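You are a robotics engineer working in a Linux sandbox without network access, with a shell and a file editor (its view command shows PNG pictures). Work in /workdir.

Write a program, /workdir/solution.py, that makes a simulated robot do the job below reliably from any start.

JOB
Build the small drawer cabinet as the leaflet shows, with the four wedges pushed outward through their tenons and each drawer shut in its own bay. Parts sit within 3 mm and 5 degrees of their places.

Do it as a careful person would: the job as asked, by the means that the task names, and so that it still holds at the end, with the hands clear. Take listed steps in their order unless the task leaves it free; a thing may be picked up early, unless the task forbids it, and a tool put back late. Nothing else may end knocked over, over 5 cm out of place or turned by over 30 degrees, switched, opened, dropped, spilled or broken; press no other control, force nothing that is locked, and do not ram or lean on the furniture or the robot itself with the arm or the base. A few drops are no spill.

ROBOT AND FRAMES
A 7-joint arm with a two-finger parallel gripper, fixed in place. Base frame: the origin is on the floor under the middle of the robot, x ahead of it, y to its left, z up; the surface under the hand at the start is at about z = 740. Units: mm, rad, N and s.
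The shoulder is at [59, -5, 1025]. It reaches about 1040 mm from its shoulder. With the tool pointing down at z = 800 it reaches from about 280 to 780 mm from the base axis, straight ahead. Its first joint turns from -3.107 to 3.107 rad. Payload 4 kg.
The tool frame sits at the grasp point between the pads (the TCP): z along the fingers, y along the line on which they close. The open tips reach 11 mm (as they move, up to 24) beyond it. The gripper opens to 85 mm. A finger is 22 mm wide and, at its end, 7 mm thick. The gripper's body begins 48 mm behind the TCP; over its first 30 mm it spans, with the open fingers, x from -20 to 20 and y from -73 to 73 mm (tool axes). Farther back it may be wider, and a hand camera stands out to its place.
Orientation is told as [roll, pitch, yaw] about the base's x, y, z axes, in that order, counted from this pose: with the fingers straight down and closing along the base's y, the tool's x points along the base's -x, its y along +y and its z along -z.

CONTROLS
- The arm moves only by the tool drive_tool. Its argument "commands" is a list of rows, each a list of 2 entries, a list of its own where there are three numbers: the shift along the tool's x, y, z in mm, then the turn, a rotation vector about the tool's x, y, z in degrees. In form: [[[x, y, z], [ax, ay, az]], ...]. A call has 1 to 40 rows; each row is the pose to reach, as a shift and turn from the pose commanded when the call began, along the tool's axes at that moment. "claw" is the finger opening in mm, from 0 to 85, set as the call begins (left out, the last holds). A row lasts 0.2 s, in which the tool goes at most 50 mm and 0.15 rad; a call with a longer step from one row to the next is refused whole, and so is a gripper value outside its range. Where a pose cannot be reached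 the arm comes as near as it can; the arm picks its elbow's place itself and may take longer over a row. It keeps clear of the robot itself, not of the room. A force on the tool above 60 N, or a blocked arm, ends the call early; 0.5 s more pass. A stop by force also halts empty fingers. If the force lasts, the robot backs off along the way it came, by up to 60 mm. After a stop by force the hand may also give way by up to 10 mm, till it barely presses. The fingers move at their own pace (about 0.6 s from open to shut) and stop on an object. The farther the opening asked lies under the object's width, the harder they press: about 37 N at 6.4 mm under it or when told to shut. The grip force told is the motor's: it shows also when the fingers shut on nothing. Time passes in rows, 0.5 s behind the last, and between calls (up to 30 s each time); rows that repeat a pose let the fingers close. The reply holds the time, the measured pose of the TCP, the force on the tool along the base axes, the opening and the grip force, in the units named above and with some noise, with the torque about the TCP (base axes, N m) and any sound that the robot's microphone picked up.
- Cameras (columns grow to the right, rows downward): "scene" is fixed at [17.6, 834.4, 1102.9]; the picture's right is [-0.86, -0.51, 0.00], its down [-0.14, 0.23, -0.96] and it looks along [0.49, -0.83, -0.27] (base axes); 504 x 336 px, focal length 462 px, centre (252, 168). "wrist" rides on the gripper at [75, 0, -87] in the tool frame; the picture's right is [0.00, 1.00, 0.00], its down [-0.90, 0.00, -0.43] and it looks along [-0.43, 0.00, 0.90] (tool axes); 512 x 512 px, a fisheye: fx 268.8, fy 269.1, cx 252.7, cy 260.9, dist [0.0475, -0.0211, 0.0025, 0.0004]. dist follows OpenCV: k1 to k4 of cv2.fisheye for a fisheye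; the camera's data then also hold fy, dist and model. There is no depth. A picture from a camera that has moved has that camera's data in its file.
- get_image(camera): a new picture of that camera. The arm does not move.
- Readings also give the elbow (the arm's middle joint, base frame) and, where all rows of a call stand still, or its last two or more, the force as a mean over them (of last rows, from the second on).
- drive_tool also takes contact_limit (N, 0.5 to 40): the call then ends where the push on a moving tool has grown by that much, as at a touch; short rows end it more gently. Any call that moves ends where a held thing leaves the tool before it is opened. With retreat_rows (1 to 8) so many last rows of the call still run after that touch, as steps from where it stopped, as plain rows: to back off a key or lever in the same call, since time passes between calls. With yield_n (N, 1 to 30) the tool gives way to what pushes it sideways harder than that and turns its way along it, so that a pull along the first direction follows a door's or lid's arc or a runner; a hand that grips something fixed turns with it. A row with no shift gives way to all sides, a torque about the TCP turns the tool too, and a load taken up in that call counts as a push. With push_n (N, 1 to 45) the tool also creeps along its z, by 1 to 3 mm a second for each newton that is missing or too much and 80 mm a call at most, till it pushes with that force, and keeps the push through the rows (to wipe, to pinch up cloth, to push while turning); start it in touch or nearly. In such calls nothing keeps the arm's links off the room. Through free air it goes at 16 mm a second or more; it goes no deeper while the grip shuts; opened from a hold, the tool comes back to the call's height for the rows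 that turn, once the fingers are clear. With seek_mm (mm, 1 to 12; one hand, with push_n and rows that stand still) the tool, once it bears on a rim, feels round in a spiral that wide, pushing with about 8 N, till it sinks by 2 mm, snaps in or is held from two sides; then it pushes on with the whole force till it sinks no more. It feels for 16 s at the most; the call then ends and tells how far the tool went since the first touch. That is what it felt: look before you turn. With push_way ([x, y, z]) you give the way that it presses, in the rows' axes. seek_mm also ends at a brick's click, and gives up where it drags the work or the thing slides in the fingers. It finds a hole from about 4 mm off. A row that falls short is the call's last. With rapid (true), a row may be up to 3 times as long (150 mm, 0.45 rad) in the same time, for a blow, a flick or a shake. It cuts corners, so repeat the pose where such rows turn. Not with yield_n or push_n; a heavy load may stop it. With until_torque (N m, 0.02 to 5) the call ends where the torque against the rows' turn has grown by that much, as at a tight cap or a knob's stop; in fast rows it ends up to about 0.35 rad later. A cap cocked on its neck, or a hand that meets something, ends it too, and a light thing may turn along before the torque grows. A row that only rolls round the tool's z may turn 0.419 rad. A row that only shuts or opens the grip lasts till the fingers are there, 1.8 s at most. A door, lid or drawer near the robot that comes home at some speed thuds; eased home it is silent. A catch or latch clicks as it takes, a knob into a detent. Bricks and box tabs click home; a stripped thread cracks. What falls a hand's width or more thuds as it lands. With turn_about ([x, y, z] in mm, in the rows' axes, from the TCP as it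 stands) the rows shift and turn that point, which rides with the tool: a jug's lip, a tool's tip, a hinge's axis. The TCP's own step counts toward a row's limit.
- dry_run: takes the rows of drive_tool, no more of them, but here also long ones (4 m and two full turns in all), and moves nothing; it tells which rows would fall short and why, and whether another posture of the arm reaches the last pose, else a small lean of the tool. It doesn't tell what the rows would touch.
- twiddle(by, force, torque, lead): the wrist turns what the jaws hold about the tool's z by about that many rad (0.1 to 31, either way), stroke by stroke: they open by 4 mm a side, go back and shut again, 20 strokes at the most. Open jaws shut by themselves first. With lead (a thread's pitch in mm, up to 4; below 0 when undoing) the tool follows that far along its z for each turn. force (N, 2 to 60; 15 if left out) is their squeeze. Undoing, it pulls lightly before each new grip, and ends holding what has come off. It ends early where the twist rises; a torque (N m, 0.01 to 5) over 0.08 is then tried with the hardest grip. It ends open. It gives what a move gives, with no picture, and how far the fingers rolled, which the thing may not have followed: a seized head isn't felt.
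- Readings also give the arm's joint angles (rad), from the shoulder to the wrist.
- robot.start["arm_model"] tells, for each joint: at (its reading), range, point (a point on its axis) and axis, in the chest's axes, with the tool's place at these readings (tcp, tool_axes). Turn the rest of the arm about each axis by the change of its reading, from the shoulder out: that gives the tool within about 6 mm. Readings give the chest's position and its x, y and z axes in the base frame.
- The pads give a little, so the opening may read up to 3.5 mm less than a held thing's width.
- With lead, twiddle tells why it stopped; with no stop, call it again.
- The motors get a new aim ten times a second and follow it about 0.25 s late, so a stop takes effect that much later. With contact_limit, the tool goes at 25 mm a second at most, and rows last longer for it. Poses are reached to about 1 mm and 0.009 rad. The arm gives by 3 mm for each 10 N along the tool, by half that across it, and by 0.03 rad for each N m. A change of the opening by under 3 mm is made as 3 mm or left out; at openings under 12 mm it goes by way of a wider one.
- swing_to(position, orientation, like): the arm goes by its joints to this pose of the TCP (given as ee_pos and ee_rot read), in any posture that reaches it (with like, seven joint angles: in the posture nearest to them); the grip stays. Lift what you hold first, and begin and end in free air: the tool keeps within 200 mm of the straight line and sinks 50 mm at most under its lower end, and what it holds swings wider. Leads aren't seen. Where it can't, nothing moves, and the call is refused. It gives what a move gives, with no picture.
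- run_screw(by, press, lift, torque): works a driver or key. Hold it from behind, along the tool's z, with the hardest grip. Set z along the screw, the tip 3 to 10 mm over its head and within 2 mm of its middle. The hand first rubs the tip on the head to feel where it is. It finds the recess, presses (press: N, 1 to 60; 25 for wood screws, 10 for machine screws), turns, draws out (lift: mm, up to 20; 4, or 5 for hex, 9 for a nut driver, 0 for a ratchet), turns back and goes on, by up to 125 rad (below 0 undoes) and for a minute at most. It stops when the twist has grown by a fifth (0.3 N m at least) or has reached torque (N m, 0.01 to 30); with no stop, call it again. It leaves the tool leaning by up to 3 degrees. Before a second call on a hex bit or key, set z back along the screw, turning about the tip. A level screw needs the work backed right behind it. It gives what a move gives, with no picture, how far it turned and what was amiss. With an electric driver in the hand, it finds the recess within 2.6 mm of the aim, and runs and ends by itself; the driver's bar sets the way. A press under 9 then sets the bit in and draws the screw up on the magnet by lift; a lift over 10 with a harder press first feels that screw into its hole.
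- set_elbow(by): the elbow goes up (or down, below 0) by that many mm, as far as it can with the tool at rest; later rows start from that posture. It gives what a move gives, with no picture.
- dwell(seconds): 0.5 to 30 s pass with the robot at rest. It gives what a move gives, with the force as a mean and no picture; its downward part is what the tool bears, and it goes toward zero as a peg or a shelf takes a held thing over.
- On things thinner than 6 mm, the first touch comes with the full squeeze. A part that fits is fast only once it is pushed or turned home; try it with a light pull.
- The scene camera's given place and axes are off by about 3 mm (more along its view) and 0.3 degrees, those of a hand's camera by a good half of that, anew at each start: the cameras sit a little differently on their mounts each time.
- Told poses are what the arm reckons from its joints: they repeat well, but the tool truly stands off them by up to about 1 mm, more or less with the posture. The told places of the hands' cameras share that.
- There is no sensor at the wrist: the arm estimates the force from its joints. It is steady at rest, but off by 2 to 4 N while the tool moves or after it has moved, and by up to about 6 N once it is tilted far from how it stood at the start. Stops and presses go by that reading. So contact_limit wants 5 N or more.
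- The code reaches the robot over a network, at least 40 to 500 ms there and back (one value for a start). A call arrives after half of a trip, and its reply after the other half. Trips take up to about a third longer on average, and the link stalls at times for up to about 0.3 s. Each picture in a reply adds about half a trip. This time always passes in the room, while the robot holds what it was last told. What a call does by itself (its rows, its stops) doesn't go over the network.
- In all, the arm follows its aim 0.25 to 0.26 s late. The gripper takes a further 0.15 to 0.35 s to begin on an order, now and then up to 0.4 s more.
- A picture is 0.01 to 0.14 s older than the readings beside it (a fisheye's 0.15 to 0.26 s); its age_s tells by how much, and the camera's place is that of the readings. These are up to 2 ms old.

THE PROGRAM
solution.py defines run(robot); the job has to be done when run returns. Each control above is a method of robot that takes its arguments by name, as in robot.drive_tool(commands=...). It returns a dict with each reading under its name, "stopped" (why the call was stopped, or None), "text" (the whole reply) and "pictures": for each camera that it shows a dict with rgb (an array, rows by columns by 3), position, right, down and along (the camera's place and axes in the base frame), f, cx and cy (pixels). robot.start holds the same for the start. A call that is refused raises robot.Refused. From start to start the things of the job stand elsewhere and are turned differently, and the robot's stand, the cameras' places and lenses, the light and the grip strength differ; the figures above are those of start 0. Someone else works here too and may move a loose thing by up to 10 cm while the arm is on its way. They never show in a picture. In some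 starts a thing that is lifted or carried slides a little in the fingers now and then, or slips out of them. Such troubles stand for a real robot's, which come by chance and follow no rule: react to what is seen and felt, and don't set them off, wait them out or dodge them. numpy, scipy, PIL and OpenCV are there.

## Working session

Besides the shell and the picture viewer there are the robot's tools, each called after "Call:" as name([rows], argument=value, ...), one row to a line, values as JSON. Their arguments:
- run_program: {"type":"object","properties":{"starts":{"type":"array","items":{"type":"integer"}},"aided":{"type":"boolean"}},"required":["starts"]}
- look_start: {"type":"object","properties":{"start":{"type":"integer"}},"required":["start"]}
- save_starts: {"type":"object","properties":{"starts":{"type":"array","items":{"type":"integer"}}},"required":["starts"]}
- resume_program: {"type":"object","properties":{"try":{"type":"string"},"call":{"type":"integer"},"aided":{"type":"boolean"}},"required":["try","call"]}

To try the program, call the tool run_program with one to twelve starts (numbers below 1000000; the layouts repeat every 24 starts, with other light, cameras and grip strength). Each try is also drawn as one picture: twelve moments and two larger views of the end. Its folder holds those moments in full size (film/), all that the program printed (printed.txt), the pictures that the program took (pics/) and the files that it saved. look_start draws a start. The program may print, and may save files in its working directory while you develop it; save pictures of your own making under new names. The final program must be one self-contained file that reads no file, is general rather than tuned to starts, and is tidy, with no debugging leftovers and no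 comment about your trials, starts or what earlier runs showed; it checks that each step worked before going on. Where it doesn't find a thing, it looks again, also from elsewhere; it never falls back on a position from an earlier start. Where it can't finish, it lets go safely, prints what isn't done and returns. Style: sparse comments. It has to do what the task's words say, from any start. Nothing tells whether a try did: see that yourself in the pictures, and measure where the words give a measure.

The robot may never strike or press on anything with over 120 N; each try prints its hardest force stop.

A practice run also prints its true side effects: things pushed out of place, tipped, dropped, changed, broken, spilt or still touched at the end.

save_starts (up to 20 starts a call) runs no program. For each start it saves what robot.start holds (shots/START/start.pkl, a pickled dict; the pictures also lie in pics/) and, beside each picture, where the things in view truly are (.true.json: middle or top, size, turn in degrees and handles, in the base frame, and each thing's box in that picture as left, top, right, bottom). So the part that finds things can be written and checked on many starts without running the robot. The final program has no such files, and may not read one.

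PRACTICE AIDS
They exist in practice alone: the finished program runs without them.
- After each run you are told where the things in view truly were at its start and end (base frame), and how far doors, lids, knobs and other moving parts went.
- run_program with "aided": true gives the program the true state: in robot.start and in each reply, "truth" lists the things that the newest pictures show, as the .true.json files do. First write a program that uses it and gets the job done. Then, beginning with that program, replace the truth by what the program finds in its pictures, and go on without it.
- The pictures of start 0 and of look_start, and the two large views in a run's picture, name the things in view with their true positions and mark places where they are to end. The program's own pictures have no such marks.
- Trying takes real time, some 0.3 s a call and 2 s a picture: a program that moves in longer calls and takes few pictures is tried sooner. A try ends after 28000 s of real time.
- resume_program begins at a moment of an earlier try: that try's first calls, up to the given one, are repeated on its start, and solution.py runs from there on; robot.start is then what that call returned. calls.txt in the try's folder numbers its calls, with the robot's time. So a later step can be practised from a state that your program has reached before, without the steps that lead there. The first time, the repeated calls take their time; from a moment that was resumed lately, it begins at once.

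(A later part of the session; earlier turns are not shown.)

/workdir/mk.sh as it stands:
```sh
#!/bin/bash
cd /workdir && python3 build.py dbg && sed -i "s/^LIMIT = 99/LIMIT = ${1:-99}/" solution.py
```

```bash
cd /workdir && cat debug.py && cat rs.sh nt.sh build.py && cat src/e_plan*
```

```text
# ---------------------------------------------------------------- debugging
import pickle, time, traceback
np.set_printoptions(precision=2, suppress=True, linewidth=200)
REC = None
def pose(T): return np.r_[T[:3, 3], np.degrees(Rotation.from_matrix(T[:3, :3]).as_euler('xyz'))]
def note(*a):
    if REC is not None:
        s = '[%d %.0f] ' % (len(REC.log), max([d.get('clock', 0) for _, _, d in REC.log[-6:]])) + ' '.join(str(x) for x in a)
        REC.notes.append(s)
        if REC.echo: print(s)
class Recorder:
    def __init__(s, robot, echo=False):
        s.robot, s.start, s.Refused, s.log, s.notes, s.echo = robot, robot.start, robot.Refused, [], [], echo
        s.keep('start', {}, robot.start)
    def keep(s, name, kw, d):
        e = dict(d); e['pictures'] = {c: {k: v for k, v in p.items() if k != 'rgb'} for c, p in (d.get('pictures') or {}).items()}
        s.log.append((name, kw, e))
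    def __getattr__(s, name):
        def call(**kw):
            try: d = getattr(s.robot, name)(**kw)
            except s.Refused as e:
                s.log.append((name, kw, {'refused': str(e)})); note('REFUSED', e); raise
            s.keep(name, kw, d); return d
        return call
    def truth(s):
        return [d['truth'] for _, _, d in s.log if 'truth' in d]
plain_run = run
def run(robot):
    global REC
    REC = Recorder(robot)
    if STATE is not None: REC.start = dict(STATE['start'], pictures={'wrist': STATE['wrist']})
    t = time.time(); c = time.process_time()
    try: plain_run(REC)
    except Exception: note(traceback.format_exc()); print(traceback.format_exc()[-150:])
    finally:
        note('wall %.0f cpu %.0f' % (time.time() - t, time.process_time() - c))
        pickle.dump(REC.log, open('log.pkl', 'wb')); open('notes.txt', 'w').write('\n'.join(REC.notes) + '\n')
LIMIT = 99
NAMES = {'plinth': ('cabinet plinth', 12), 'left side': ('left cabinet side', 86.5), 'right side': ('right cabinet side', 86.5), 'back': ('white back panel', 75.5), 'divider': ('brown divider', 24.5),
         'shelf': ('lipped shelf', 11.5), 'top': ('crested top board', 29), 'wedge': ('dark wedge', 8), **{d: (d, 20) for d in DRAWERS}}
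def versus(thing, T=None):
    if REC is None or not REC.truth(): return ''
    T = thing.T if T is None else T; name, z = NAMES[thing.kind]; c = apply(T, (0, -8 if thing.kind in DRAWERS else 0, z))
    ts = [t for t in REC.truth()[-1] if t['name'] == name]
    if not ts: return ''
    t = min(ts, key=lambda t: np.linalg.norm(c - t['centre']))
    if np.linalg.norm(c - t['centre']) > 30: return 'true?'
    return 'err %s %.0f tilt %s' % (np.round(c - t['centre'], 1), np.degrees(wrap(np.radians(yaw_of(T) + 90 * (thing.kind == 'wedge') - t['yaw']))), t['tilt'])
STATE = None
def checkpoint(b):
    L = b.layout
    plain = {k: v for k, v in vars(b).items() if k not in ('arm', 'chain', 'layout', 'finder', 'held', 'hold', 'grip', 'gripped', 'feet', 'fitted', 'plan', 'view', 'seat')}
    plain['fitted'] = {k: (f.thing.kind, tuple(f.grip), f.turn) for k, f in b.fitted.items()}
    state = dict(wrist={k: v for k, v in REC.start['pictures']['wrist'].items() if k != 'rgb'}, start={k: v for k, v in REC.start.items() if k not in ('pictures', 'truth')} if STATE is None else STATE['start'], aim=b.arm.aim, mount=b.arm.mount, hand_eye=b.arm.hand_eye, finder=vars(b.finder),
                 room=L.room, walls=L.walls, furniture=L.furniture, things=[(t is L.cabinet, {k: v for k, v in vars(t).items() if k != 'shape'}) for t in L.things], plain=plain,
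                 q=b.arm.q, gap=b.arm.gap, tool=b.arm.tool)
    calls = sum('refused' not in d for _, _, d in REC.log) - 1
    pickle.dump(state, open('state_%02d.pkl' % b.done, 'wb')); note('CHECKPOINT', b.done, 'calls', calls)
    return b.done >= LIMIT
def restore(b, s):
    b.arm.aim, b.arm.hand_eye, b.arm.q, b.arm.gap, b.arm.tool = s['aim'], s['hand_eye'], s['q'], s['gap'], s['tool']; b.arm.mount[:] = s['mount']
    b.finder = Finder.__new__(Finder); vars(b.finder).update(s['finder']); vars(b).update(s['plain'])
    b.fitted = {k: Fitted(Thing(f[0], np.eye(4)), Grip(*f[1]), f[2]) for k, f in b.fitted.items()}
    L = b.layout; L.room, L.walls, L.furniture, L.things = s['room'], s['walls'], s['furniture'], []
    for is_cabinet, d in s['things']:
        t = Thing(d['kind'], d['T']); vars(t).update(d); L.things.append(t)
        if is_cabinet: L.cabinet, t.shape = t, STAGES[b.done]
def resumed(b):
    if STATE is None: return False
    restore(b, STATE); return True
def experiment(b): pass
#!/bin/bash
# rs.sh run stage [limit]: build a solution that resumes from a saved state
cd /workdir && ./mk.sh ${3:-99} && python3 - <<P
import base64
open('solution.py','a').write("import base64\nSTATE = pickle.loads(base64.b64decode(%r))\n" % base64.b64encode(open('runs/$1/state_%02d.pkl' % $2,'rb').read()))
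P
grep "CHECKPOINT $2 " runs/$1/notes.txt
#!/bin/bash
# nt.sh run from to
awk -v a=${2:-0} -v b=${3:-9999} '{n=substr($1,2)+0} /^\[/{on=(n>=a&&n<=b)} on' /workdir/runs/$1/notes.txt | sed -E 's/ +/ /g; s/\[ /[/g; s/ \]/]/g; s/stopped in row ([0-9]+): the force on the tool changed by as much as was asked; the commanded pose now lies on the row.s line, as far along as the tool got/touch row \1/; s/([0-9])\. /\1 /g; s/ tilt / t/g' | grep -v '^ *~\|^ *File\|^ *\^' | cut -c1-${W:-220}
import sys,glob,re
mode=sys.argv[1]; extra=sys.argv[2:]
s=''.join(open(f).read() for f in sorted(glob.glob('/workdir/src/*.py')))
for f in extra: s+=open(f).read()
if mode=='final': s=''.join(l for l in s.splitlines(True) if not l.rstrip().endswith('# dbg'))
else: s+=open('/workdir/debug.py').read()
compile(s,'solution.py','exec'); open('/workdir/solution.py','w').write(s); print(len(s.splitlines()),'lines')


# ---------------------------------------------------------------- grips and seats

# the tool's pose in the part's frame, the offset from which the open fingers come, and the part's axis that is up
Grip = namedtuple('Grip', 'T away width opening cost up', defaults=[Z])


def grip_options(kind, base, headings, width, openings, options, rest=np.eye(4)):
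    """Each option: offset towards the camera's side, height of the fingertips, tilt in degrees and cost."""
    grips, height = [], apply(rest, SHAPES[kind].corners)[:, 2].max()
    for heading, (offset, low, tilt, cost), (k, opening) in itertools.product(headings, options, enumerate(openings)):
        h, t, reach = np.radians(heading), np.radians(tilt), tip_reach(width)
        ahead = np.array([np.cos(h), np.sin(h), 0])
        at = (*base, low + reach * np.cos(t) + 11 * abs(np.sin(t))) + ahead * (offset - (reach - 8) * np.sin(t))
        away = Z * max(40.0, height - low + 14)
        if kind == 'back' and tilt < 0:
            away = ahead * (130 - offset) + 8 * Z
        grips.append(Grip(inv(rest) @ tool_pose(*at, h, t), away, width, opening, cost + 0.6 * k, rest[2, :3]))
    return grips


def tilted(offset, low, tilts, cost=0.0):
    return [(offset, low, tilt, cost + abs(tilt) / 25) for tilt in tilts]


LENGTHWISE, CROSSWISE = (0, 180), (90, -90)
CARRY_ONLY = 10.0


def side_grips(inward):
    return [grip for heading, cost in ((inward, 0), (inward + 180, 1.5))
            for grip in grip_options('left side', (0, 0), [heading], 66, (80,), tilted(0, 155, (0, 12, -10), cost))]


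def fallen_grips(kind, which, point, axis, width, low, tilts, cost=CARRY_ONLY):
    """Grips along an axis of a part that lies in one of its other rests."""
    grips = []
    for rest in (RESTS[kind][k] for k in which):
        x, y, _ = rest[:3, :3] @ axis
        headings = np.degrees(np.arctan2(y, x)) + np.array(CROSSWISE)
        grips += grip_options(kind, apply(rest, point)[:2], headings, width, [min(85, width + 14)],
                              tilted(0, low, tilts, cost), rest)
    return grips


DRAWER_GRIPS = [grip for base, headings, width, openings, options in (
    ((0, -26), (-90,), 58, (74, 68), [(0, 9, -24, 0), (0, 9, -32, 0.6), (-2, 9, -18, 0.6)]),
    ((0, -26), (90,), 58, (74, 68), [(0, 9, 48, 1.5), (0, 9, 58, 2)]),
    ((0, 0), CROSSWISE, 58, (74, 68), tilted(0, 14, (0, 20, 40, 55), 2)),
    ((-27, 0), CROSSWISE, 4, (18,), tilted(0, 20, (0, 25, 50), 4)),
    ((27, 0), CROSSWISE, 4, (18,), tilted(0, 20, (0, 25, 50), 4)),
    ((0, -36), LENGTHWISE, 6, (18,), tilted(0, 27, (0, 25, 50), 4)))
    for grip in grip_options(DRAWERS[0], base, headings, width, openings, options)]
GRIPS = {
    'plinth': grip_options('plinth', (0, -2.5), CROSSWISE, 59.2, (62.2,), [(0, 18.3, 0, 0)]),
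    'left side': side_grips(0), 'right side': side_grips(180),
    'back': grip_options('back', (0, 0), LENGTHWISE, 6, (22,),
                         [(45, 94, 0, 0.6), (25, 95, -15, 0), (18, 96, -24, 0.5), (12, 96, -30, 1)]),
    'divider': grip_options('divider', (0, 0), CROSSWISE, 9, (22,),
                            [(0, 19, 0, 0), (0, 19, -15, 0.7), (-16, 18, 33, 1), (-20, 18, 27, 1.3),
                             (-16, 18, 45, 2), (-8, 22, 18, 1), (-8, 23, 33, 1.6), (20, 19, 0, 0.8), (-20, 19, 0, 1),
                             (14, 19, -15, 1)]),
    'shelf': grip_options('shelf', (0, -36), LENGTHWISE, 6, (20,), tilted(-12, 10.5, (0,)) + tilted(0, 10.5, (15, 30, 45))),
    'top': (grip_options('top', (0, 0), LENGTHWISE, 12, (28,), tilted(0, 16, (0, 15, 30, 45)))
            + grip_options('top', (0, 0), CROSSWISE, 66, (80,), tilted(0, 15, (0, 20, 35, 45, 55, 62), 1))),
    'wedge': (grip_options('wedge', (0, -16), [90], 10, (24, 18), tilted(0, 2, (0, 12, -12, 25, 33, 40, 52)))
              + grip_options('wedge', (0, -16), [-90], 10, (24, 18), tilted(0, 2, (0, 12, 25, 33, 40, 52), CARRY_ONLY))
              + grip_options('wedge', (0, 0), LENGTHWISE, 48, (62,), tilted(0, 2, (0, 25, 40, 52, 62), CARRY_ONLY + 2))),
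    **dict.fromkeys(DRAWERS, DRAWER_GRIPS)}
ROLLS = (0, 25, 46, 55, 65, -27, -36, -44)
for kinds, *how in ((('left side', 'right side'), (0, 1), (0, 0, 170), Y, 66, 1.5, (55, 63, 70), 2),
                    (('left side', 'right side'), (0, 1), (0, 0, 170), Y, 66, 1.5, (0, 25, -25)),
                    (('divider',), (1,), (0, 0, 24.5), Y, 72, 1.5, ROLLS),
                    (('divider',), (1,), (0, 0, 24.5), Z, 49, 1.5, (0, 25, 50)),
                    (('divider',), (2,), (0, 0, 24.5), X, 9, 26, ROLLS),
                    (('wedge',), (1, 2), (0, 0, 7), Y, 48, 1.5, (0, 25, 58, 65, 72)),
                    (('wedge',), (1, 2), (0, -10, 7), Z, 14, 1.5, (0, 25, 50)),
                    (('wedge',), (3,), (0, 0, 6), Y, 48, 1.5, (0, 25, 58, 65, 72)),
                    (('wedge',), (3,), (0, -16, 6), X, 10, 1.5, (0, 25, 50)),
                    (DRAWERS, (1, 2), (0, 0, 20), Y, 78, 37, ROLLS),
                    (DRAWERS, (3,), (0, 0, 20), X, 58, 32, ROLLS),
                    (DRAWERS, (4,), (0, 0, 20), X, 58, 12, ROLLS)):
    GRIPS.update({kind: GRIPS[kind] + fallen_grips(kind, *how) for kind in kinds})


def grips_for(kind, T):
    """The grips for a part that lies like this, the cheapest first."""
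    return sorted((grip for grip in GRIPS[kind] if lean_of(T, grip.up) < 48), key=lambda grip: grip.cost)


def hand_at(T, grip, offset):
    """The tool's pose for a grip, drawn off by an offset that counts as if the part stood upright."""
    G, way = T @ grip.T, apply(frame(yaw=yaw_of(T)), offset)
    return shifted(G, way - G[:3, 1] * (G[:3, 1] @ way))


def headroom(rest, grip):
    """How far over a rest a part that was taken lying otherwise has to be let go, for the hand to stay clear."""
    if lean_of(rest, grip.up) < 48:
        return 0.0
    balls = moved_balls(rest @ grip.T, gripper_balls(grip.width))
    return max(0.0, 2.5 - (balls[:, 2] - balls[:, 3]).min()) if abs((rest @ grip.T)[2, 1]) < 0.2 else np.inf


def pusher(gap, y, z, tilt, cost):
    """A way to push a drawer, with the fingertips' leading corner at y, z in the drawer's frame."""
    T = tool_pose(0, 0, 0, -np.pi / 2, np.radians(tilt))
    return Grip(shifted(T, (0, y, z) - apply(T, (-11, 0, tip_reach(gap)))), -62 * Y, gap, gap, cost)


PUSHERS = [pusher(26, -39, 18, -36, 0), pusher(26, -39, 16, -30, 0.3), pusher(26, -39, 20, -45, 0.6),
           *[pusher(0, -55, 14, tilt, 1.5) for tilt in (-16, -22, -30)]]

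# a part's pose in the plinth's frame, the turns that leave it the same, and offsets on its way in:
# where it waits, where it is lined up, and where it is let go
Seat = namedtuple('Seat', 'index name kind T turns wait ready free way')


def seats():
    def seat(name, kind, x, y, z, wait, ready, turns=(0,), yaw=0, free=(0, 0, 0)):
        way = unit(np.subtract(free, ready)).round()
        return Seat(0, name, kind, frame((x, y, 24 + z), yaw), turns, *np.array([wait, ready, free, way], float))

    steps = [seat(kind, kind, x, 0, 0, (0, 0, 34), (0, 0, 19)) for kind, x in (('right side', 105), ('left side', -105))]
    steps.append(seat('back', 'back', 0, 37, 0, (0, 12, 164), (0, -0.7, 159), LENGTHWISE))
    steps += [seat('bottom divider', 'divider', x, -2.5, -7, (0, -10, 22), (0, -0.3, 11), LENGTHWISE) for x in (34.5, -34.5)]
    for level, z in (('lower', 42), ('upper', 97)):
        steps.append(seat(level + ' shelf', 'shelf', 0, -6, z, (0, -98, 0), (0, -83, 0), free=(0, -0.8, 0)))
        steps.append(seat(level + ' divider', 'divider', 0, -2.5, z + 5, (0, -10, 30), (0, 0, 22), LENGTHWISE))
    steps.append(seat('top', 'top', 0, 0, 151.2, (0, -105, 56), (0, 0, 43), LENGTHWISE))
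    steps += [seat('wedge', 'wedge', 101 * k, y, 163.2, (-35 * k, 0, 34), (-34 * k, 0, 0), yaw=-90 * k)
              for y in (20, -20) for k in (1, -1)]
    steps += [seat(kind, kind, x, -5, 0, (0, -93, 8), (0, -84, 1), free=(0, -38, 0))
              for kind, x in zip(DRAWERS, (-69, 0, 69))]
    return [step._replace(index=k) for k, step in enumerate(steps)]


def entry_poses(seat):
    """From where a part is lined up to where it is guided. The back goes in one corner after the other."""
    if seat.kind == 'back':
        steps = (-2, -0.7, 159, 2), (-2, -0.7, 151, 2), (1.8, -0.5, 151, 2), (1.8, -0.5, 143.5, 2), (0, -0.2, 138, 0)
        return [seat.T @ frame(step[:3], rot=spin(Y * np.radians(step[3]))) for step in steps]
    depths = (0, 18) if (seat.free - seat.ready) @ seat.way > 25 else (0,)
    return [shifted(seat.T, seat.ready + depth * seat.way) for depth in depths]


def assembly(filled):
    return joined([(SHAPES['plinth'], frame())] + [(SHAPES[seat.kind], seat.T) for seat in filled])


SEATS = seats()
STAGES = [assembly(SEATS[:k]) for k in range(len(SEATS) + 1)]
PUSHED = ('shelf', *DRAWERS)


class Thing:
    def __init__(self, kind, T, shape=None, racked=False):
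        self.kind, self.shape, self.T = kind, shape or SHAPES[kind], T
        self.racked, self.origin, self.unsure, self.lost = racked, T, False, False

    def boxes(self):
        return [(self.T, box) for box in self.shape.boxes]

    @property
    def centre(self):
        return apply(self.T, self.shape.middle)


def release_opening(grip):
    return min(grip.opening, grip.width + 8)


def seat_pose(site, seat, turn, offset):
    return site @ shifted(seat.T @ frame(yaw=turn), offset)


class Layout:
    """What is known to stand where, and what the arm can do there. A price tells how awkward that is."""

    def __init__(self, chain):
        self.chain, self.things, self.cabinet, self.room, self.barred = chain, [], None, None, []
        self.walls, self.furniture = [(frame((0, 0, TABLE)), (-2000, 2000, -2000, 2000, -100, 270))], []

    def furnish(self, room):
        """The rack is fixed to the table, so it tells where the table's edges, the walls and the stores are."""
        self.room = room
        self.walls = [(room, box) for box in ((-2000, 2000, -2000, 2000, -100, 0), (860, 1000, -2000, 2000, 0, 1500),
                                              (-2000, 2000, 470, 600, 0, 1500))]
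        self.furniture = [(room, (-700, -280, -150, 130, 0, 45)), (room, (-700, -420, 170, 470, 0, 270))]
        self.furniture += [(room @ T, box) for kind, T in STANDS for box in SHAPES[kind].boxes]

    def cover(self, *without):
        return self.furniture + [box for thing in self.things if thing not in without for box in thing.boxes()]

    def solids(self, *without, extra=()):
        return Boxes(self.walls + self.cover(*without) + list(extra))

    def later(self, thing, site, seat):
        """The solids round a thing when its turn comes, with some room to spare round the cabinet."""
        stage = [(site, np.add(box, (-6, 6, -6, 6, 0, 0))) for box in STAGES[seat.index].boxes]
        return self.solids(thing, self.cabinet, extra=stage)

    def on_table(self, shape, T):
        corners = apply(inv(self.room) @ T, shape.corners)
        return (corners[:, :2] > (-270, -222)).all() and (corners[:, :2] < (840, 400)).all()

    def fallen(self, thing):
        """Whether a loose thing does not stand upright on the table."""
        return not thing.racked and (lean_of(thing.T) > 2 or abs(thing.T[2, 3] - self.room[2, 3]) > 2)

    def hazard(self, points):
        """How bad a fall from these points would be: worse from high up, and near the table's edge."""
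        _, y, height = np.moveaxis(apply(inv(self.room), points), -1, 0)
        return height / 150 + 4 * np.clip((0.4 * height - y - 200) / 80, 0, 1)

    def surfaces(self, thing, point, reach):
        """The table round a point, and the broad tops of other things there."""
        x, y, _ = apply(inv(self.room), point)
        found = [(self.room, (max(-290, x - reach), min(865, x + reach), max(-240, y - reach), min(465, y + reach)))]
        for T, (x0, x1, y0, y1, _, z) in self.cover(thing):
            near = Boxes([(T, (x0, x1, y0, y1, z - 400, z + 400))]).distance(point[None]).min() < reach - 30
            if near and min(x1 - x0, y1 - y0) > 35 and lean_of(T) < 5:
                found.append((T @ frame(Z * z), (x0 - 25, x1 + 25, y0 - 25, y1 + 25)))
        return found

    def price(self, solids, poses, gap, least):
        slack = min(self.chain.slack(T) for T in poses)
        barred = sum(any(np.less(apart(T, B), (25, 6)).all() for T in poses[:2])
                     for B in self.barred if np.abs(B - poses[0]).max() < 200)
        if slack < 3 or barred > 1:
            return np.inf
        clearance = solids.clearance(np.vstack([moved_balls(T, gripper_balls(gap)) for T in poses]), least + 3)
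        price = max(0, 30 - slack) / 15 + (least + 3 - clearance) / 3 + self.chain.strain(poses[0]) / 2 + 8 * barred
        return price if clearance >= least else np.inf

    def pick_price(self, T, grip, solids, least=1.0):
        poses = [hand_at(T, grip, offset) for offset in (25 * Z, *np.linspace(grip.away, 0 * Z, 4))]
        return self.price(solids, poses, grip.opening, least)

    def picks(self, thing, solids):
        """The grips that a thing can be carried by, each with its price."""
        picks = [(grip.cost % CARRY_ONLY / 2 + self.pick_price(thing.T, grip, solids), grip)
                 for grip in grips_for(thing.kind, thing.T)]
        return [pick for pick in picks if pick[0] < np.inf]

    def seat_price(self, site, seat, turn, grip, solids):
        poses = [seat_pose(site, seat, turn, offset) @ grip.T
                 for offset in (seat.wait, *np.linspace(seat.ready, seat.free, 4))]
        price = self.price(solids, poses, grip.width, 0.8)
        return price + self.price(solids, poses[-1:], release_opening(grip), 0.3) / 2 if price < np.inf else price

    def pushers(self, site, seat, solids):
        """The ways to push a drawer or a shelf home, the cheapest first."""
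        grips = [grip for grip in PUSHERS if grip.width or seat.kind in DRAWERS]
        prices = [grip.cost + self.price(solids, [site @ seat.T @ shifted(grip.T, offset)
                                                  for offset in np.linspace(grip.away, -3 * Y, 4)], grip.width, 0.8)
                  for grip in grips]
        return [grips[k] for k in np.argsort(prices) if prices[k] < np.inf]

    def plans(self, T, site, seat, solids, count=3, rest=np.eye(4)):
        """The cheapest ways to take a part from a pose (None: from anywhere, in a rest) straight to its seat."""
        plans = []
        if seat.kind in DRAWERS and not self.pushers(site, seat, solids):
            return plans
        for grip in grips_for(seat.kind, rest if T is None else T):
            if grip.cost >= (plans[count - 1][0] if len(plans) >= count else np.inf) or grip.cost >= CARRY_ONLY:
                break
            price = grip.cost + (0 if T is None else self.pick_price(T, grip, solids))
            for turn in seat.turns if price < np.inf else ():
                total = price + self.seat_price(site, seat, turn, grip, solids)
                if total < np.inf:
                    plans = sorted(plans + [(total, grip, turn)], key=lambda plan: plan[0])
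        return plans

    def cheapest(self, T, site, seat, solids):
        return min((plan[0] for plan in self.plans(T, site, seat, solids, 1)), default=np.inf)

    def queue(self, kind, site):
        """The things of a kind in the order of use: those that the growing cabinet would hem in come first."""
        return sorted((t for t in self.things if t.kind == kind),
                      key=lambda t: np.linalg.norm(t.centre - site[:3, 3]) + 1000 * t.racked)

    def way_in(self, site, seat):
        """The balls of a part on its way to the seat."""
        return np.vstack([moved_balls(seat_pose(site, seat, 0, offset), SHAPES[seat.kind].balls())
                          for offset in (seat.wait, seat.ready)])

    def site_price(self, site):
        """How awkward the whole job is with the plinth here, if the loose parts were out of the way."""
        racked, total = [t for t in self.things if t.racked], 0.0
        for seat in SEATS[-3:] + SEATS[:-3]:
            stage, options = Thing('plinth', site, STAGES[seat.index]), []
            for part in [t for t in self.queue(seat.kind, site) if t in racked] or [None]:
                others = [box for t in racked if t is not part and seat.kind not in DRAWERS for box in t.boxes()]
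                if Boxes(self.furniture + others).clearance(self.way_in(site, seat)) > 4:
                    solids = Boxes(self.walls + self.furniture + others + stage.boxes())
                    options += [(price, part) for price, _, _ in self.plans(part and part.T, site, seat, solids, 1)]
                if options:
                    break
            if not options:
                return np.inf
            total, racked = total + options[0][0], [t for t in racked if t is not options[0][1]]
        return total

    def crowd(self, balls, margin, *without):
        """The loose things that lie within a margin of the balls."""
        return [t for t in self.things
                if not t.racked and t not in without and Boxes(t.boxes()).clearance(balls) < margin]

    def site(self):
        """The best place to move the plinth to, its price and the grip for it."""
        plinth, balls = self.cabinet, SHAPES['plinth'].balls()
        loose = [t for t in self.things if not t.racked]
        fixed, solids, here = Boxes(self.cover(*loose)), self.solids(*loose), inv(self.room) @ plinth.T
        small, large = (Boxes([box for t in loose if t is not plinth and (t.kind == 'wedge') == wedge
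                               for box in t.boxes()]) for wedge in (True, False))
        grips = [grip for _, grip in self.picks(plinth, self.solids(plinth))]
        sites, best = [], (np.inf, None, None)
        for x, y, yaw in grid(span(-100, 125, 25), span(-100, 80, 20), span(-50, 50, 10)):
            site = self.room @ frame(here[:3, 3] + (x, y, 0), yaw)
            body = moved_balls(site, balls)
            if self.on_table(SHAPES['plinth'], site) and fixed.clearance(body, 12) >= 12:
                crowded = 3 * (small.clearance(body, 9) < 9) + 7 * (large.clearance(body, 9) < 9)
                sites.append((np.hypot(x, y) / 40 + abs(yaw) / 20 + crowded, site))
        for effort, site in sorted(sites, key=lambda pair: pair[0]):
            if effort + 9 > best[0]:
                break
            carries = [(self.pick_price(site, grip, solids), grip) for grip in grips]
            price, grip = min(carries, key=lambda pair: pair[0], default=(np.inf, None))
            if price < np.inf:
                best = min(best, (effort + self.site_price(site), site, grip), key=lambda option: option[0])
        return best

    def spot(self, thing, seat, site, held=None):
        """A free place from where a thing can get on to its seat, as near upright as can be, and the grip for it."""
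        stage = Thing('plinth', site, STAGES[seat.index])
        lane = [(site, (-135, 135, -165 if seat.kind in DRAWERS else -65, 65, 0, 30))]
        now, later = self.solids(thing), self.later(thing, site, seat)
        picks = [(0, held)] if held else self.picks(thing, now)
        for rest in sorted(RESTS[thing.kind], key=lambda rest: round(lean_of(rest) / 90)):
            better = [other for other in RESTS[thing.kind] if lean_of(other) < lean_of(rest) - 45]
            onward = [plan[1] for plan in self.plans(None, site, seat, Boxes(self.walls + stage.boxes()), 4, rest)]
            onward += [grip for grip in grips_for(thing.kind, rest) if any(headroom(r, grip) < 10 for r in better)]
            carries = [(price, grip, headroom(rest, grip)) for price, grip in picks if headroom(rest, grip) < 10]
            if carries and onward and lean_of(rest) < lean_of(thing.T) + 45:
                T, grip = self.place(thing, rest, carries, onward, Boxes(self.cover(thing) + lane), now, later)
                if grip:
                    return T, grip
        return None

    def place(self, thing, rest, carries, onward, taken, now, later):
        places = apply(self.room, grid(span(-240, 810, 25), span(-195, 330, 25), [0]))
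        efforts = np.array([np.linalg.norm(p - thing.T[:3, 3]) / 200 + abs(self.chain.polar(p)[0] - 560) / 120
                            for p in places]) + self.hazard(places + 100 * Z) / 2
        width = np.ptp(apply(rest, thing.shape.corners), axis=0)[:2].min()
        roomy = taken.distance(places + 10 * Z).min(0) > width / 2 + 16
        balls, best = thing.shape.balls(), (np.inf, None, None)
        least = min(price + drop / 3 for price, _, drop in carries) + min(grip.cost % CARRY_ONLY for grip in onward)
        for effort, place in sorted(zip(efforts[roomy], places[roomy].tolist()))[:400]:
            if effort + least > best[0] - 1:
                break
            for yaw in range(0, 360, 30):
                T = frame(place, yaw_of(self.room) + yaw) @ rest
                gap = taken.clearance(moved_balls(T, balls))
                if gap < 14 or not self.on_table(thing.shape, T):
                    continue
                final = min(grip.cost % CARRY_ONLY + self.pick_price(T, grip, later) for grip in onward)
                for price, grip, drop in carries:
                    price += effort + final + drop / 3 + (30 - gap) / 12
                    if price < best[0]:
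                        price += self.pick_price(shifted(T, Z * drop), grip, now)
                        best = min(best, (price, shifted(T, Z * drop), grip), key=lambda spot: spot[0])
        return best[1:]
```

Call:
run_program(starts=[12,14,16,18,19,21,22], aided=true)

```text
start 12: the program ran to its end; ended at 1240 s after 517 calls; force stops 0; side effects: none; picture: runs/024_start12/film.png
truly, at the start (base frame, mm): cabinet plinth middle [488.0, 223.0, 752.0], turned -42.0 degrees; left cabinet side middle [242.0, 570.0, 850.0], turned -45.0 degrees; right cabinet side middle [277.0, 535.0, 850.0], turned -45.0 degrees; white back panel middle [585.0, 330.0, 822.0], turned -45.0 degrees; brown divider middle [314.0, 498.0, 775.0], turned -45.0 degrees; brown divider middle [345.0, 467.0, 775.0], turned -45.0 degrees; brown divider middle [376.0, 436.0, 775.0], turned -45.0 degrees; brown divider middle [407.0, 405.0, 775.0], turned -45.0 degrees; lipped shelf middle [635.0, -46.0, 751.0], turned -52.0 degrees; lipped shelf middle [732.0, 29.0, 751.0], turned -42.0 degrees; crested top board middle [775.0, 167.0, 769.0], turned -48.0 degrees; dark wedge middle [574.0, 590.0, 748.0], turned 169.0 degrees; dark wedge middle [423.0, 148.0, 748.0], turned -59.0 degrees; dark wedge middle [511.0, 56.0, 748.0], turned -140.0 degrees; blue drawer middle [285.0, 713.0, 760.0], turned 147.0 degrees; red drawer middle [210.0, 398.0, 760.0], turned 71.0 degrees
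truly, at the end (base frame, mm): cabinet plinth middle [488.0, 222.0, 752.0], turned -15.0 degrees; left cabinet side middle [386.0, 249.0, 850.0], turned -15.0 degrees; right cabinet side middle [590.0, 195.0, 850.0], turned -15.0 degrees; white back panel middle [497.0, 259.0, 840.0], turned -15.0 degrees; crested top board middle [488.0, 221.0, 945.0], turned 165.0 degrees; dark wedge middle [384.0, 228.0, 936.0], turned 166.0 degrees; dark wedge middle [591.0, 215.0, 936.0], turned -14.0 degrees; dark wedge middle [394.0, 267.0, 936.0], turned 165.0 degrees; dark wedge middle [580.0, 177.0, 936.0], turned -13.0 degrees

start 14: the program ran to its end; ended at 1003 s after 481 calls; force stops 0; side effects: none; picture: runs/024_start14/film.png
truly, at the start (base frame, mm): cabinet plinth middle [565.0, 257.0, 752.0], turned -47.0 degrees; left cabinet side middle [312.0, 570.0, 850.0], turned -45.0 degrees; right cabinet side middle [348.0, 535.0, 850.0], turned -45.0 degrees; white back panel middle [655.0, 330.0, 822.0], turned -45.0 degrees; brown divider middle [385.0, 498.0, 775.0], turned -45.0 degrees; brown divider middle [416.0, 467.0, 775.0], turned -45.0 degrees; brown divider middle [447.0, 436.0, 775.0], turned -45.0 degrees; brown divider middle [478.0, 405.0, 775.0], turned -45.0 degrees; lipped shelf middle [714.0, -28.0, 751.0], turned -44.0 degrees; lipped shelf middle [808.0, 18.0, 751.0], turned -46.0 degrees; crested top board middle [886.0, 115.0, 769.0], turned -42.0 degrees; dark wedge middle [407.0, 238.0, 748.0], turned -168.0 degrees; dark wedge middle [274.0, 366.0, 748.0], turned 157.0 degrees; dark wedge middle [521.0, 100.0, 748.0], turned -120.0 degrees; dark wedge middle [677.0, 142.0, 748.0], turned -123.0 degrees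; blue drawer middle [184.0, 511.0, 760.0], turned 124.0 degrees
truly, at the end (base frame, mm): cabinet plinth middle [584.0, 240.0, 752.0], turned -25.0 degrees; left cabinet side middle [489.0, 285.0, 850.0], turned -25.0 degrees; right cabinet side middle [679.0, 195.0, 850.0], turned -25.0 degrees; lipped shelf middle [582.0, 236.0, 817.0], turned -25.0 degrees; lipped shelf middle [582.0, 235.0, 872.0], turned -25.0 degrees; crested top board middle [584.0, 240.0, 945.0], turned -25.0 degrees; dark wedge middle [667.0, 179.0, 936.0], turned -25.0 degrees; dark wedge middle [482.0, 265.0, 936.0], turned 154.0 degrees; dark wedge middle [684.0, 215.0, 936.0], turned -25.0 degrees; dark wedge middle [500.0, 302.0, 936.0], turned 154.0 degrees; blue drawer middle [516.0, 259.0, 784.0], turned -25.0 degrees; red drawer middle [578.0, 229.0, 784.0], turned -25.0 degrees; yellow drawer middle [640.0, 200.0, 784.0], turned -25.0 degrees

start 16: the program ran to its end; ended at 1250 s after 528 calls; force stops 0; side effects: none; picture: runs/024_start16/film.png
truly, at the start (base frame, mm): cabinet plinth middle [582.0, 258.0, 752.0], turned -47.0 degrees; left cabinet side middle [348.0, 605.0, 850.0], turned -45.0 degrees; right cabinet side middle [383.0, 570.0, 850.0], turned -45.0 degrees; white back panel middle [691.0, 366.0, 822.0], turned -45.0 degrees; brown divider middle [420.0, 533.0, 775.0], turned -45.0 degrees; brown divider middle [451.0, 502.0, 775.0], turned -45.0 degrees; brown divider middle [482.0, 471.0, 775.0], turned -45.0 degrees; brown divider middle [513.0, 440.0, 775.0], turned -45.0 degrees; lipped shelf middle [705.0, 10.0, 751.0], turned 124.0 degrees; lipped shelf middle [783.0, 104.0, 751.0], turned -46.0 degrees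; crested top board middle [928.0, 173.0, 769.0], turned -57.0 degrees; dark wedge middle [594.0, 397.0, 748.0], turned -85.0 degrees; dark wedge middle [378.0, 331.0, 748.0], turned 131.0 degrees; dark wedge middle [425.0, 250.0, 748.0], turned -60.0 degrees; dark wedge middle [430.0, 368.0, 748.0], turned -153.0 degrees; blue drawer middle [241.0, 537.0, 760.0], turned 58.0 degrees
truly, at the end (base frame, mm): cabinet plinth middle [563.0, 277.0, 752.0], turned -25.0 degrees; left cabinet side middle [468.0, 321.0, 851.0], turned -25.0 degrees; right cabinet side middle [659.0, 233.0, 851.0], turned -25.0 degrees; brown divider middle [562.0, 274.0, 836.0], turned -25.0 degrees; lipped shelf middle [561.0, 271.0, 873.0], turned -25.0 degrees; lipped shelf middle [561.0, 272.0, 818.0], turned -25.0 degrees; crested top board middle [564.0, 277.0, 945.0], turned -25.0 degrees; dark wedge middle [463.0, 301.0, 936.0], turned 155.0 degrees; dark wedge middle [647.0, 216.0, 936.0], turned -25.0 degrees; dark wedge middle [664.0, 253.0, 936.0], turned -25.0 degrees; dark wedge middle [480.0, 337.0, 936.0], turned 155.0 degrees; blue drawer middle [496.0, 295.0, 784.0], turned -25.0 degrees; red drawer middle [558.0, 265.0, 784.0], turned -25.0 degrees; yellow drawer middle [622.0, 237.0, 784.0], turned -25.0 degrees

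start 18: the program ran to its end; ended at 1176 s after 568 calls; force stops 0; side effects: none; picture: runs/024_start18/film.png
truly, at the start (base frame, mm): cabinet plinth middle [629.0, 155.0, 752.0], turned -44.0 degrees; left cabinet side middle [348.0, 464.0, 850.0], turned -45.0 degrees; right cabinet side middle [383.0, 429.0, 850.0], turned -45.0 degrees; white back panel middle [691.0, 224.0, 822.0], turned -45.0 degrees; brown divider middle [420.0, 392.0, 775.0], turned -45.0 degrees; brown divider middle [451.0, 361.0, 775.0], turned -45.0 degrees; brown divider middle [482.0, 330.0, 775.0], turned -45.0 degrees; brown divider middle [513.0, 298.0, 775.0], turned -45.0 degrees; lipped shelf middle [740.0, -124.0, 751.0], turned -45.0 degrees; lipped shelf middle [841.0, -72.0, 751.0], turned -43.0 degrees; crested top board middle [912.0, 68.0, 769.0], turned -44.0 degrees; dark wedge middle [387.0, 229.0, 748.0], turned 66.0 degrees; dark wedge middle [646.0, 7.0, 748.0], turned 107.0 degrees; dark wedge middle [464.0, 99.0, 748.0], turned 92.0 degrees; blue drawer middle [266.0, 325.0, 760.0], turned -22.0 degrees; red drawer middle [225.0, 464.0, 760.0], turned -6.0 degrees
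truly, at the end (base frame, mm): cabinet plinth middle [630.0, 156.0, 752.0], turned -45.0 degrees; left cabinet side middle [555.0, 231.0, 851.0], turned -45.0 degrees; right cabinet side middle [704.0, 82.0, 850.0], turned -45.0 degrees; brown divider middle [628.0, 154.0, 891.0], turned -45.0 degrees; brown divider middle [628.0, 155.0, 836.0], turned -45.0 degrees; lipped shelf middle [625.0, 151.0, 818.0], turned -45.0 degrees; lipped shelf middle [626.0, 152.0, 873.0], turned -45.0 degrees; crested top board middle [629.0, 156.0, 945.0], turned -45.0 degrees; dark wedge middle [544.0, 214.0, 936.0], turned 135.0 degrees; dark wedge middle [572.0, 242.0, 936.0], turned 135.0 degrees; dark wedge middle [688.0, 69.0, 936.0], turned -45.0 degrees; dark wedge middle [716.0, 98.0, 936.0], turned -44.0 degrees; blue drawer middle [572.0, 197.0, 784.0], turned -45.0 degrees; red drawer middle [621.0, 147.0, 784.0], turned -45.0 degrees; yellow drawer middle [670.0, 99.0, 784.0], turned -45.0 degrees

start 19: the program ran to its end; ended at 1205 s after 484 calls; force stops 0; side effects: none; picture: runs/024_start19/film.png
truly, at the start (base frame, mm): cabinet plinth middle [568.0, 342.0, 752.0], turned -31.0 degrees; left cabinet side middle [312.0, 641.0, 850.0], turned -45.0 degrees; right cabinet side middle [348.0, 605.0, 850.0], turned -45.0 degrees; white back panel middle [655.0, 401.0, 822.0], turned -45.0 degrees; brown divider middle [385.0, 569.0, 775.0], turned -45.0 degrees; brown divider middle [416.0, 537.0, 775.0], turned -45.0 degrees; brown divider middle [447.0, 506.0, 775.0], turned -45.0 degrees; brown divider middle [478.0, 475.0, 775.0], turned -45.0 degrees; lipped shelf middle [711.0, 18.0, 751.0], turned -47.0 degrees;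 lipped shelf middle [782.0, 117.0, 751.0], turned -48.0 degrees; crested top board middle [896.0, 172.0, 769.0], turned -44.0 degrees; dark wedge middle [400.0, 321.0, 748.0], turned 91.0 degrees; dark wedge middle [467.0, 262.0, 748.0], turned -27.0 degrees; dark wedge middle [512.0, 216.0, 748.0], turned 4.0 degrees; dark wedge middle [548.0, 163.0, 748.0], turned -65.0 degrees; blue drawer middle [728.0, 606.0, 760.0], turned 111.0 degrees
truly, at the end (base frame, mm): cabinet plinth middle [589.0, 292.0, 752.0], turned -25.0 degrees; left cabinet side middle [493.0, 336.0, 851.0], turned -25.0 degrees; right cabinet side middle [684.0, 247.0, 850.0], turned -25.0 degrees; lipped shelf middle [586.0, 286.0, 873.0], turned -25.0 degrees; lipped shelf middle [586.0, 286.0, 818.0], turned -25.0 degrees; crested top board middle [589.0, 291.0, 945.0], turned -25.0 degrees; dark wedge middle [505.0, 352.0, 936.0], turned 155.0 degrees; dark wedge middle [487.0, 316.0, 936.0], turned 155.0 degrees; dark wedge middle [672.0, 230.0, 936.0], turned -24.0 degrees; dark wedge middle [688.0, 267.0, 936.0], turned -25.0 degrees; blue drawer middle [520.0, 310.0, 784.0], turned -25.0 degrees; red drawer middle [583.0, 280.0, 784.0], turned -25.0 degrees; yellow drawer middle [646.0, 251.0, 784.0], turned -25.0 degrees

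start 21: the program ran to its end; ended at 1220 s after 553 calls; force stops 0; side effects: none; picture: runs/024_start21/film.png
truly, at the start (base frame, mm): cabinet plinth middle [638.0, 242.0, 752.0], turned -45.0 degrees; left cabinet side middle [383.0, 570.0, 850.0], turned -45.0 degrees; right cabinet side middle [419.0, 535.0, 850.0], turned -45.0 degrees; white back panel middle [726.0, 330.0, 822.0], turned -45.0 degrees; brown divider middle [455.0, 498.0, 775.0], turned -45.0 degrees; brown divider middle [486.0, 467.0, 775.0], turned -45.0 degrees; brown divider middle [518.0, 436.0, 775.0], turned -45.0 degrees; brown divider middle [549.0, 404.0, 775.0], turned -45.0 degrees; lipped shelf middle [762.0, -39.0, 751.0], turned 127.0 degrees; lipped shelf middle [834.0, 65.0, 751.0], turned -49.0 degrees; crested top board middle [957.0, 110.0, 769.0], turned -45.0 degrees; dark wedge middle [748.0, 470.0, 748.0], turned 179.0 degrees; dark wedge middle [585.0, 170.0, 748.0], turned 153.0 degrees; dark wedge middle [703.0, 293.0, 748.0], turned -48.0 degrees; dark wedge middle [612.0, 88.0, 748.0], turned 167.0 degrees; blue drawer middle [275.0, 505.0, 760.0], turned 87.0 degrees
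truly, at the end (base frame, mm): cabinet plinth middle [638.0, 242.0, 752.0], turned -44.0 degrees; left cabinet side middle [563.0, 316.0, 851.0], turned -44.0 degrees; right cabinet side middle [714.0, 169.0, 851.0], turned -44.0 degrees; brown divider middle [637.0, 241.0, 891.0], turned -44.0 degrees; brown divider middle [636.0, 240.0, 836.0], turned 136.0 degrees; lipped shelf middle [634.0, 239.0, 873.0], turned -44.0 degrees; lipped shelf middle [634.0, 238.0, 818.0], turned -44.0 degrees; crested top board middle [638.0, 242.0, 945.0], turned -44.0 degrees; dark wedge middle [551.0, 300.0, 936.0], turned 135.0 degrees; dark wedge middle [698.0, 157.0, 936.0], turned -44.0 degrees; dark wedge middle [579.0, 328.0, 936.0], turned 136.0 degrees; dark wedge middle [725.0, 186.0, 936.0], turned -44.0 degrees; blue drawer middle [580.0, 282.0, 784.0], turned -44.0 degrees; red drawer middle [630.0, 234.0, 784.0], turned -44.0 degrees; yellow drawer middle [679.0, 186.0, 784.0], turned -44.0 degrees

start 22: the program ran to its end; ended at 377 s after 147 calls; force stops 0; side effects: none; picture: runs/024_start22/film.png
truly, at the start (base frame, mm): cabinet plinth middle [565.0, 211.0, 752.0], turned -45.0 degrees; left cabinet side middle [277.0, 535.0, 850.0], turned -45.0 degrees; right cabinet side middle [312.0, 499.0, 850.0], turned -45.0 degrees; white back panel middle [620.0, 295.0, 822.0], turned -45.0 degrees; brown divider middle [349.0, 463.0, 775.0], turned -45.0 degrees; brown divider middle [380.0, 431.0, 775.0], turned -45.0 degrees; brown divider middle [411.0, 400.0, 775.0], turned -45.0 degrees; brown divider middle [443.0, 369.0, 775.0], turned -45.0 degrees; lipped shelf middle [692.0, -89.0, 751.0], turned -39.0 degrees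; lipped shelf middle [736.0, 17.0, 751.0], turned -45.0 degrees; crested top board middle [834.0, 85.0, 769.0], turned -45.0 degrees; dark wedge middle [475.0, 79.0, 748.0], turned -71.0 degrees; dark wedge middle [356.0, 223.0, 748.0], turned -53.0 degrees; dark wedge middle [414.0, 152.0, 748.0], turned -101.0 degrees; dark wedge middle [563.0, -11.0, 748.0], turned -51.0 degrees; blue drawer middle [293.0, 303.0, 760.0], turned -79.0 degrees
truly, at the end (base frame, mm): cabinet plinth middle [551.0, 197.0, 752.0], turned -25.0 degrees; left cabinet side middle [450.0, 245.0, 851.0], turned -25.0 degrees; right cabinet side middle [646.0, 152.0, 850.0], turned -25.0 degrees; white back panel middle [566.0, 232.0, 840.0], turned -25.0 degrees; brown divider middle [349.0, 463.0, 775.0], turned -45.0 degrees; brown divider middle [380.0, 431.0, 775.0], turned -45.0 degrees; brown divider middle [411.0, 400.0, 775.0], turned -45.0 degrees; brown divider middle [446.0, 386.0, 784.0], turned -45.0 degrees; lipped shelf middle [692.0, -89.0, 751.0], turned -39.0 degrees; lipped shelf middle [736.0, 17.0, 751.0], turned -45.0 degrees; crested top board middle [834.0, 85.0, 769.0], turned -45.0 degrees; dark wedge middle [475.0, 79.0, 748.0], turned -71.0 degrees; dark wedge middle [356.0, 223.0, 748.0], turned -53.0 degrees; dark wedge middle [414.0, 152.0, 748.0], turned -101.0 degrees; dark wedge middle [563.0, -11.0, 748.0], turned -51.0 degrees; blue drawer middle [293.0, 303.0, 760.0], turned -79.0 degrees
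solution.py:1755: UserWarning: Gimbal lock detected. Setting third angle to zero since it is not possible to uniquely determine all angles.
  if self.examine(thing, upright):
Stopped: there is no way to move the divider on. Not done: bottom divider, bottom divider, lower shelf, lower divider, upper shelf, upper divider, top, wedge, wedge, wedge, wedge, blue drawer, red drawer, yellow drawer
```

```bash
cd /workdir && cp -r src tmp/src_024 && for s in 12 14 16 18 19 21 22; do echo "== $s"; grep -E 'TROUBLE|no route|no view|REFUSED|SLID|REDO|MISS|FAILED|wall|stop None|moved' runs/024_start$s/notes.txt | cut -c1-200; done; ./r fin.py runs/024_*; ./r ev.py runs/024_*
```

```text
== 12
[104 288] no route [490.36 423.28 875.51 179.57  14.95 134.95] [ 0.34  0.74 -0.45  1.19 -2.83 -1.28  2.93]
[106 301] REFUSED it found no way there; nothing moved
[407 942] no route [ 388.56  114.11  803.1   180.     24.   -104.51] [1.8  0.68 0.28 1.77 0.32 0.44 2.04]
[518 1240] wall 1538 cpu 181
== 14
[482 1002] wall 1295 cpu 121
== 16
[181 464] REDO
[256 632] MISS True
[424 992] MISS False
[489 1144] no route [ 572.3   129.9   803.2   180.     24.   -114.59] [ 0.79  1.17 -0.24  0.68  0.65  1.19  1.81]
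[529 1250] wall 1534 cpu 145
== 18
[81 161] TROUBLE the back has moved ['build', 'take']
[108 220] REDO
[188 387] MISS False
[391 787] no route [714.44 281.39 808.25 180.    12.   135.56] [ 0.3   0.97  0.11  0.77 -0.44  1.31 -1.81]
[418 858] REDO
[569 1176] wall 1464 cpu 117
== 19
[485 1204] wall 1501 cpu 136
== 21
[172 383] TROUBLE the arm was stopped on its way ['build', 'put_in', 'go', 'reach']
[242 547] REDO
[337 743] MISS False
[554 1220] wall 1577 cpu 150
== 22
[20 39] moved wedge [   1.37   -3.32    0.      0.      0.   -178.75]
[111 247] TROUBLE the arm was stopped on its way ['build', 'put_in', 'go', 'reach']
[125 313] TROUBLE the divider has moved ['build', 'choose', 'fetch', 'carry', 'take']
[136 352] TROUBLE there is no way to move the divider on ['build', 'choose', 'fetch']
[138 355] TROUBLE there is no way to move the divider on ['build', 'choose', 'fetch']
[140 358] TROUBLE there is no way to move the divider on ['build', 'choose', 'fetch']
[142 362] TROUBLE there is no way to move the divider on ['build', 'choose', 'fetch']
[144 366] TROUBLE there is no way to move the divider on ['build', 'choose', 'fetch']
[146 369] TROUBLE there is no way to move the divider on ['build', 'choose', 'fetch']
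[146 369] FAILED there is no way to move the divider on
[148 377] wall 438 cpu 75
024_start12 17 back:-1,1,0 lower sh:1,-1,-0 wedge:-1,-1,1 wedge:-1,-1,1 | unseen [16]
024_start14 17 lower sh:-0,2,-0 wedge:-1,1,1 wedge:-2,-0,1 blue dra:-1,1,0 | unseen [15, 16]
024_start16 17 back:1,1,0 wedge:1,1,1 | unseen [15, 16]
024_start18 17 wedge:2,-1,1 blue dra:-1,1,0 | unseen [16]
024_start19 17 wedge:-0,-1,1 wedge:0,-1,1 wedge:-2,-1,1 | unseen [15, 16]
024_start21 17 back:-1,1,0 upper sh:-1,1,0 wedge:-1,1,1 wedge:1,1,1 wedge:-2,1,1 blue dra:-1,1,0 | unseen [15, 16]
024_start22 3 left sid:-7,1,0t4 back:-1,1,0 | unseen []
024_start12
   26
   carries
   slide white back panel call 118 carry 5 +6  [ 0.6 -0.2 -0.2] tilt 0>2
   slide blue drawer call 408 carry 23 +2  [-0.6  0.1  0.3] tilt 0>16
024_start14
   25
   carries
   slide white back panel call 116 carry 6 +6  [ 0.8 -0.5  0.5] tilt 0>2
024_start16
   27
   carries
   slide white back panel call 130 carry 7 +6  [-0.6 -0.3  0.7] tilt 0>3
   slide lipped shelf call 259 carry 13 +13  [ 1.  -0.   0.6] tilt 0>40
   slide blue drawer call 426 carry 24 +5  [2.  0.9 0.7] tilt 0>64
   slide blue drawer call 436 carry 24 +15 touch [-2.4 -0.5 -0.3] tilt 64>1
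024_start18
   28
   carries
   slide white back panel call 96 carry 3 +6  [-0.6  0.2  0.3] tilt 0>2
   slide lipped shelf call 191 carry 7 +14  [-1.1 -1.   0.6] tilt 0>40
   slide dark wedge call 296 carry 12 +4  [ 1.6  1.7 -0.3] tilt 0>0
   slide dark wedge call 358 carry 17 +2  [ 1.2  2.3 -0.4] tilt 0>0
024_start19
   25
   carries
   slide white back panel call 91 carry 4 +6  [-0.1  0.5  0. ] tilt 0>2
024_start21
   28
   carries
   slide dark wedge call 53 carry 2 +2  [-0.4 -0.5  1.3] tilt 0>2
   slide left cabinet side call 84 carry 4 +1  [ 1.3  0.2 11.7] tilt 0>0
   slide white back panel call 109 carry 5 +6  [0.7 0.1 0.5] tilt 0>2
   slide brown divider call 152 carry 7 +2  [-1.5  0.   2.8] tilt 0>4
   OUT lipped shelf call 172 carry 8 z 839
   slide dark wedge call 324 carry 16 +3  [-0.5  0.3  2.3] tilt 0>3
   slide dark wedge call 341 carry 17 +11  [ 0.4  0.3 -0.7] tilt 0>40
   slide brown divider call 446 carry 25 +1  [ 19.4 -28.8   5.4] tilt 0>0
024_start22
   5
   carries
   slide white back panel call 91 carry 4 +6  [-0.3  0.8  0.6] tilt 0>2
   OUT brown divider call 111 carry 5 z 1011
```

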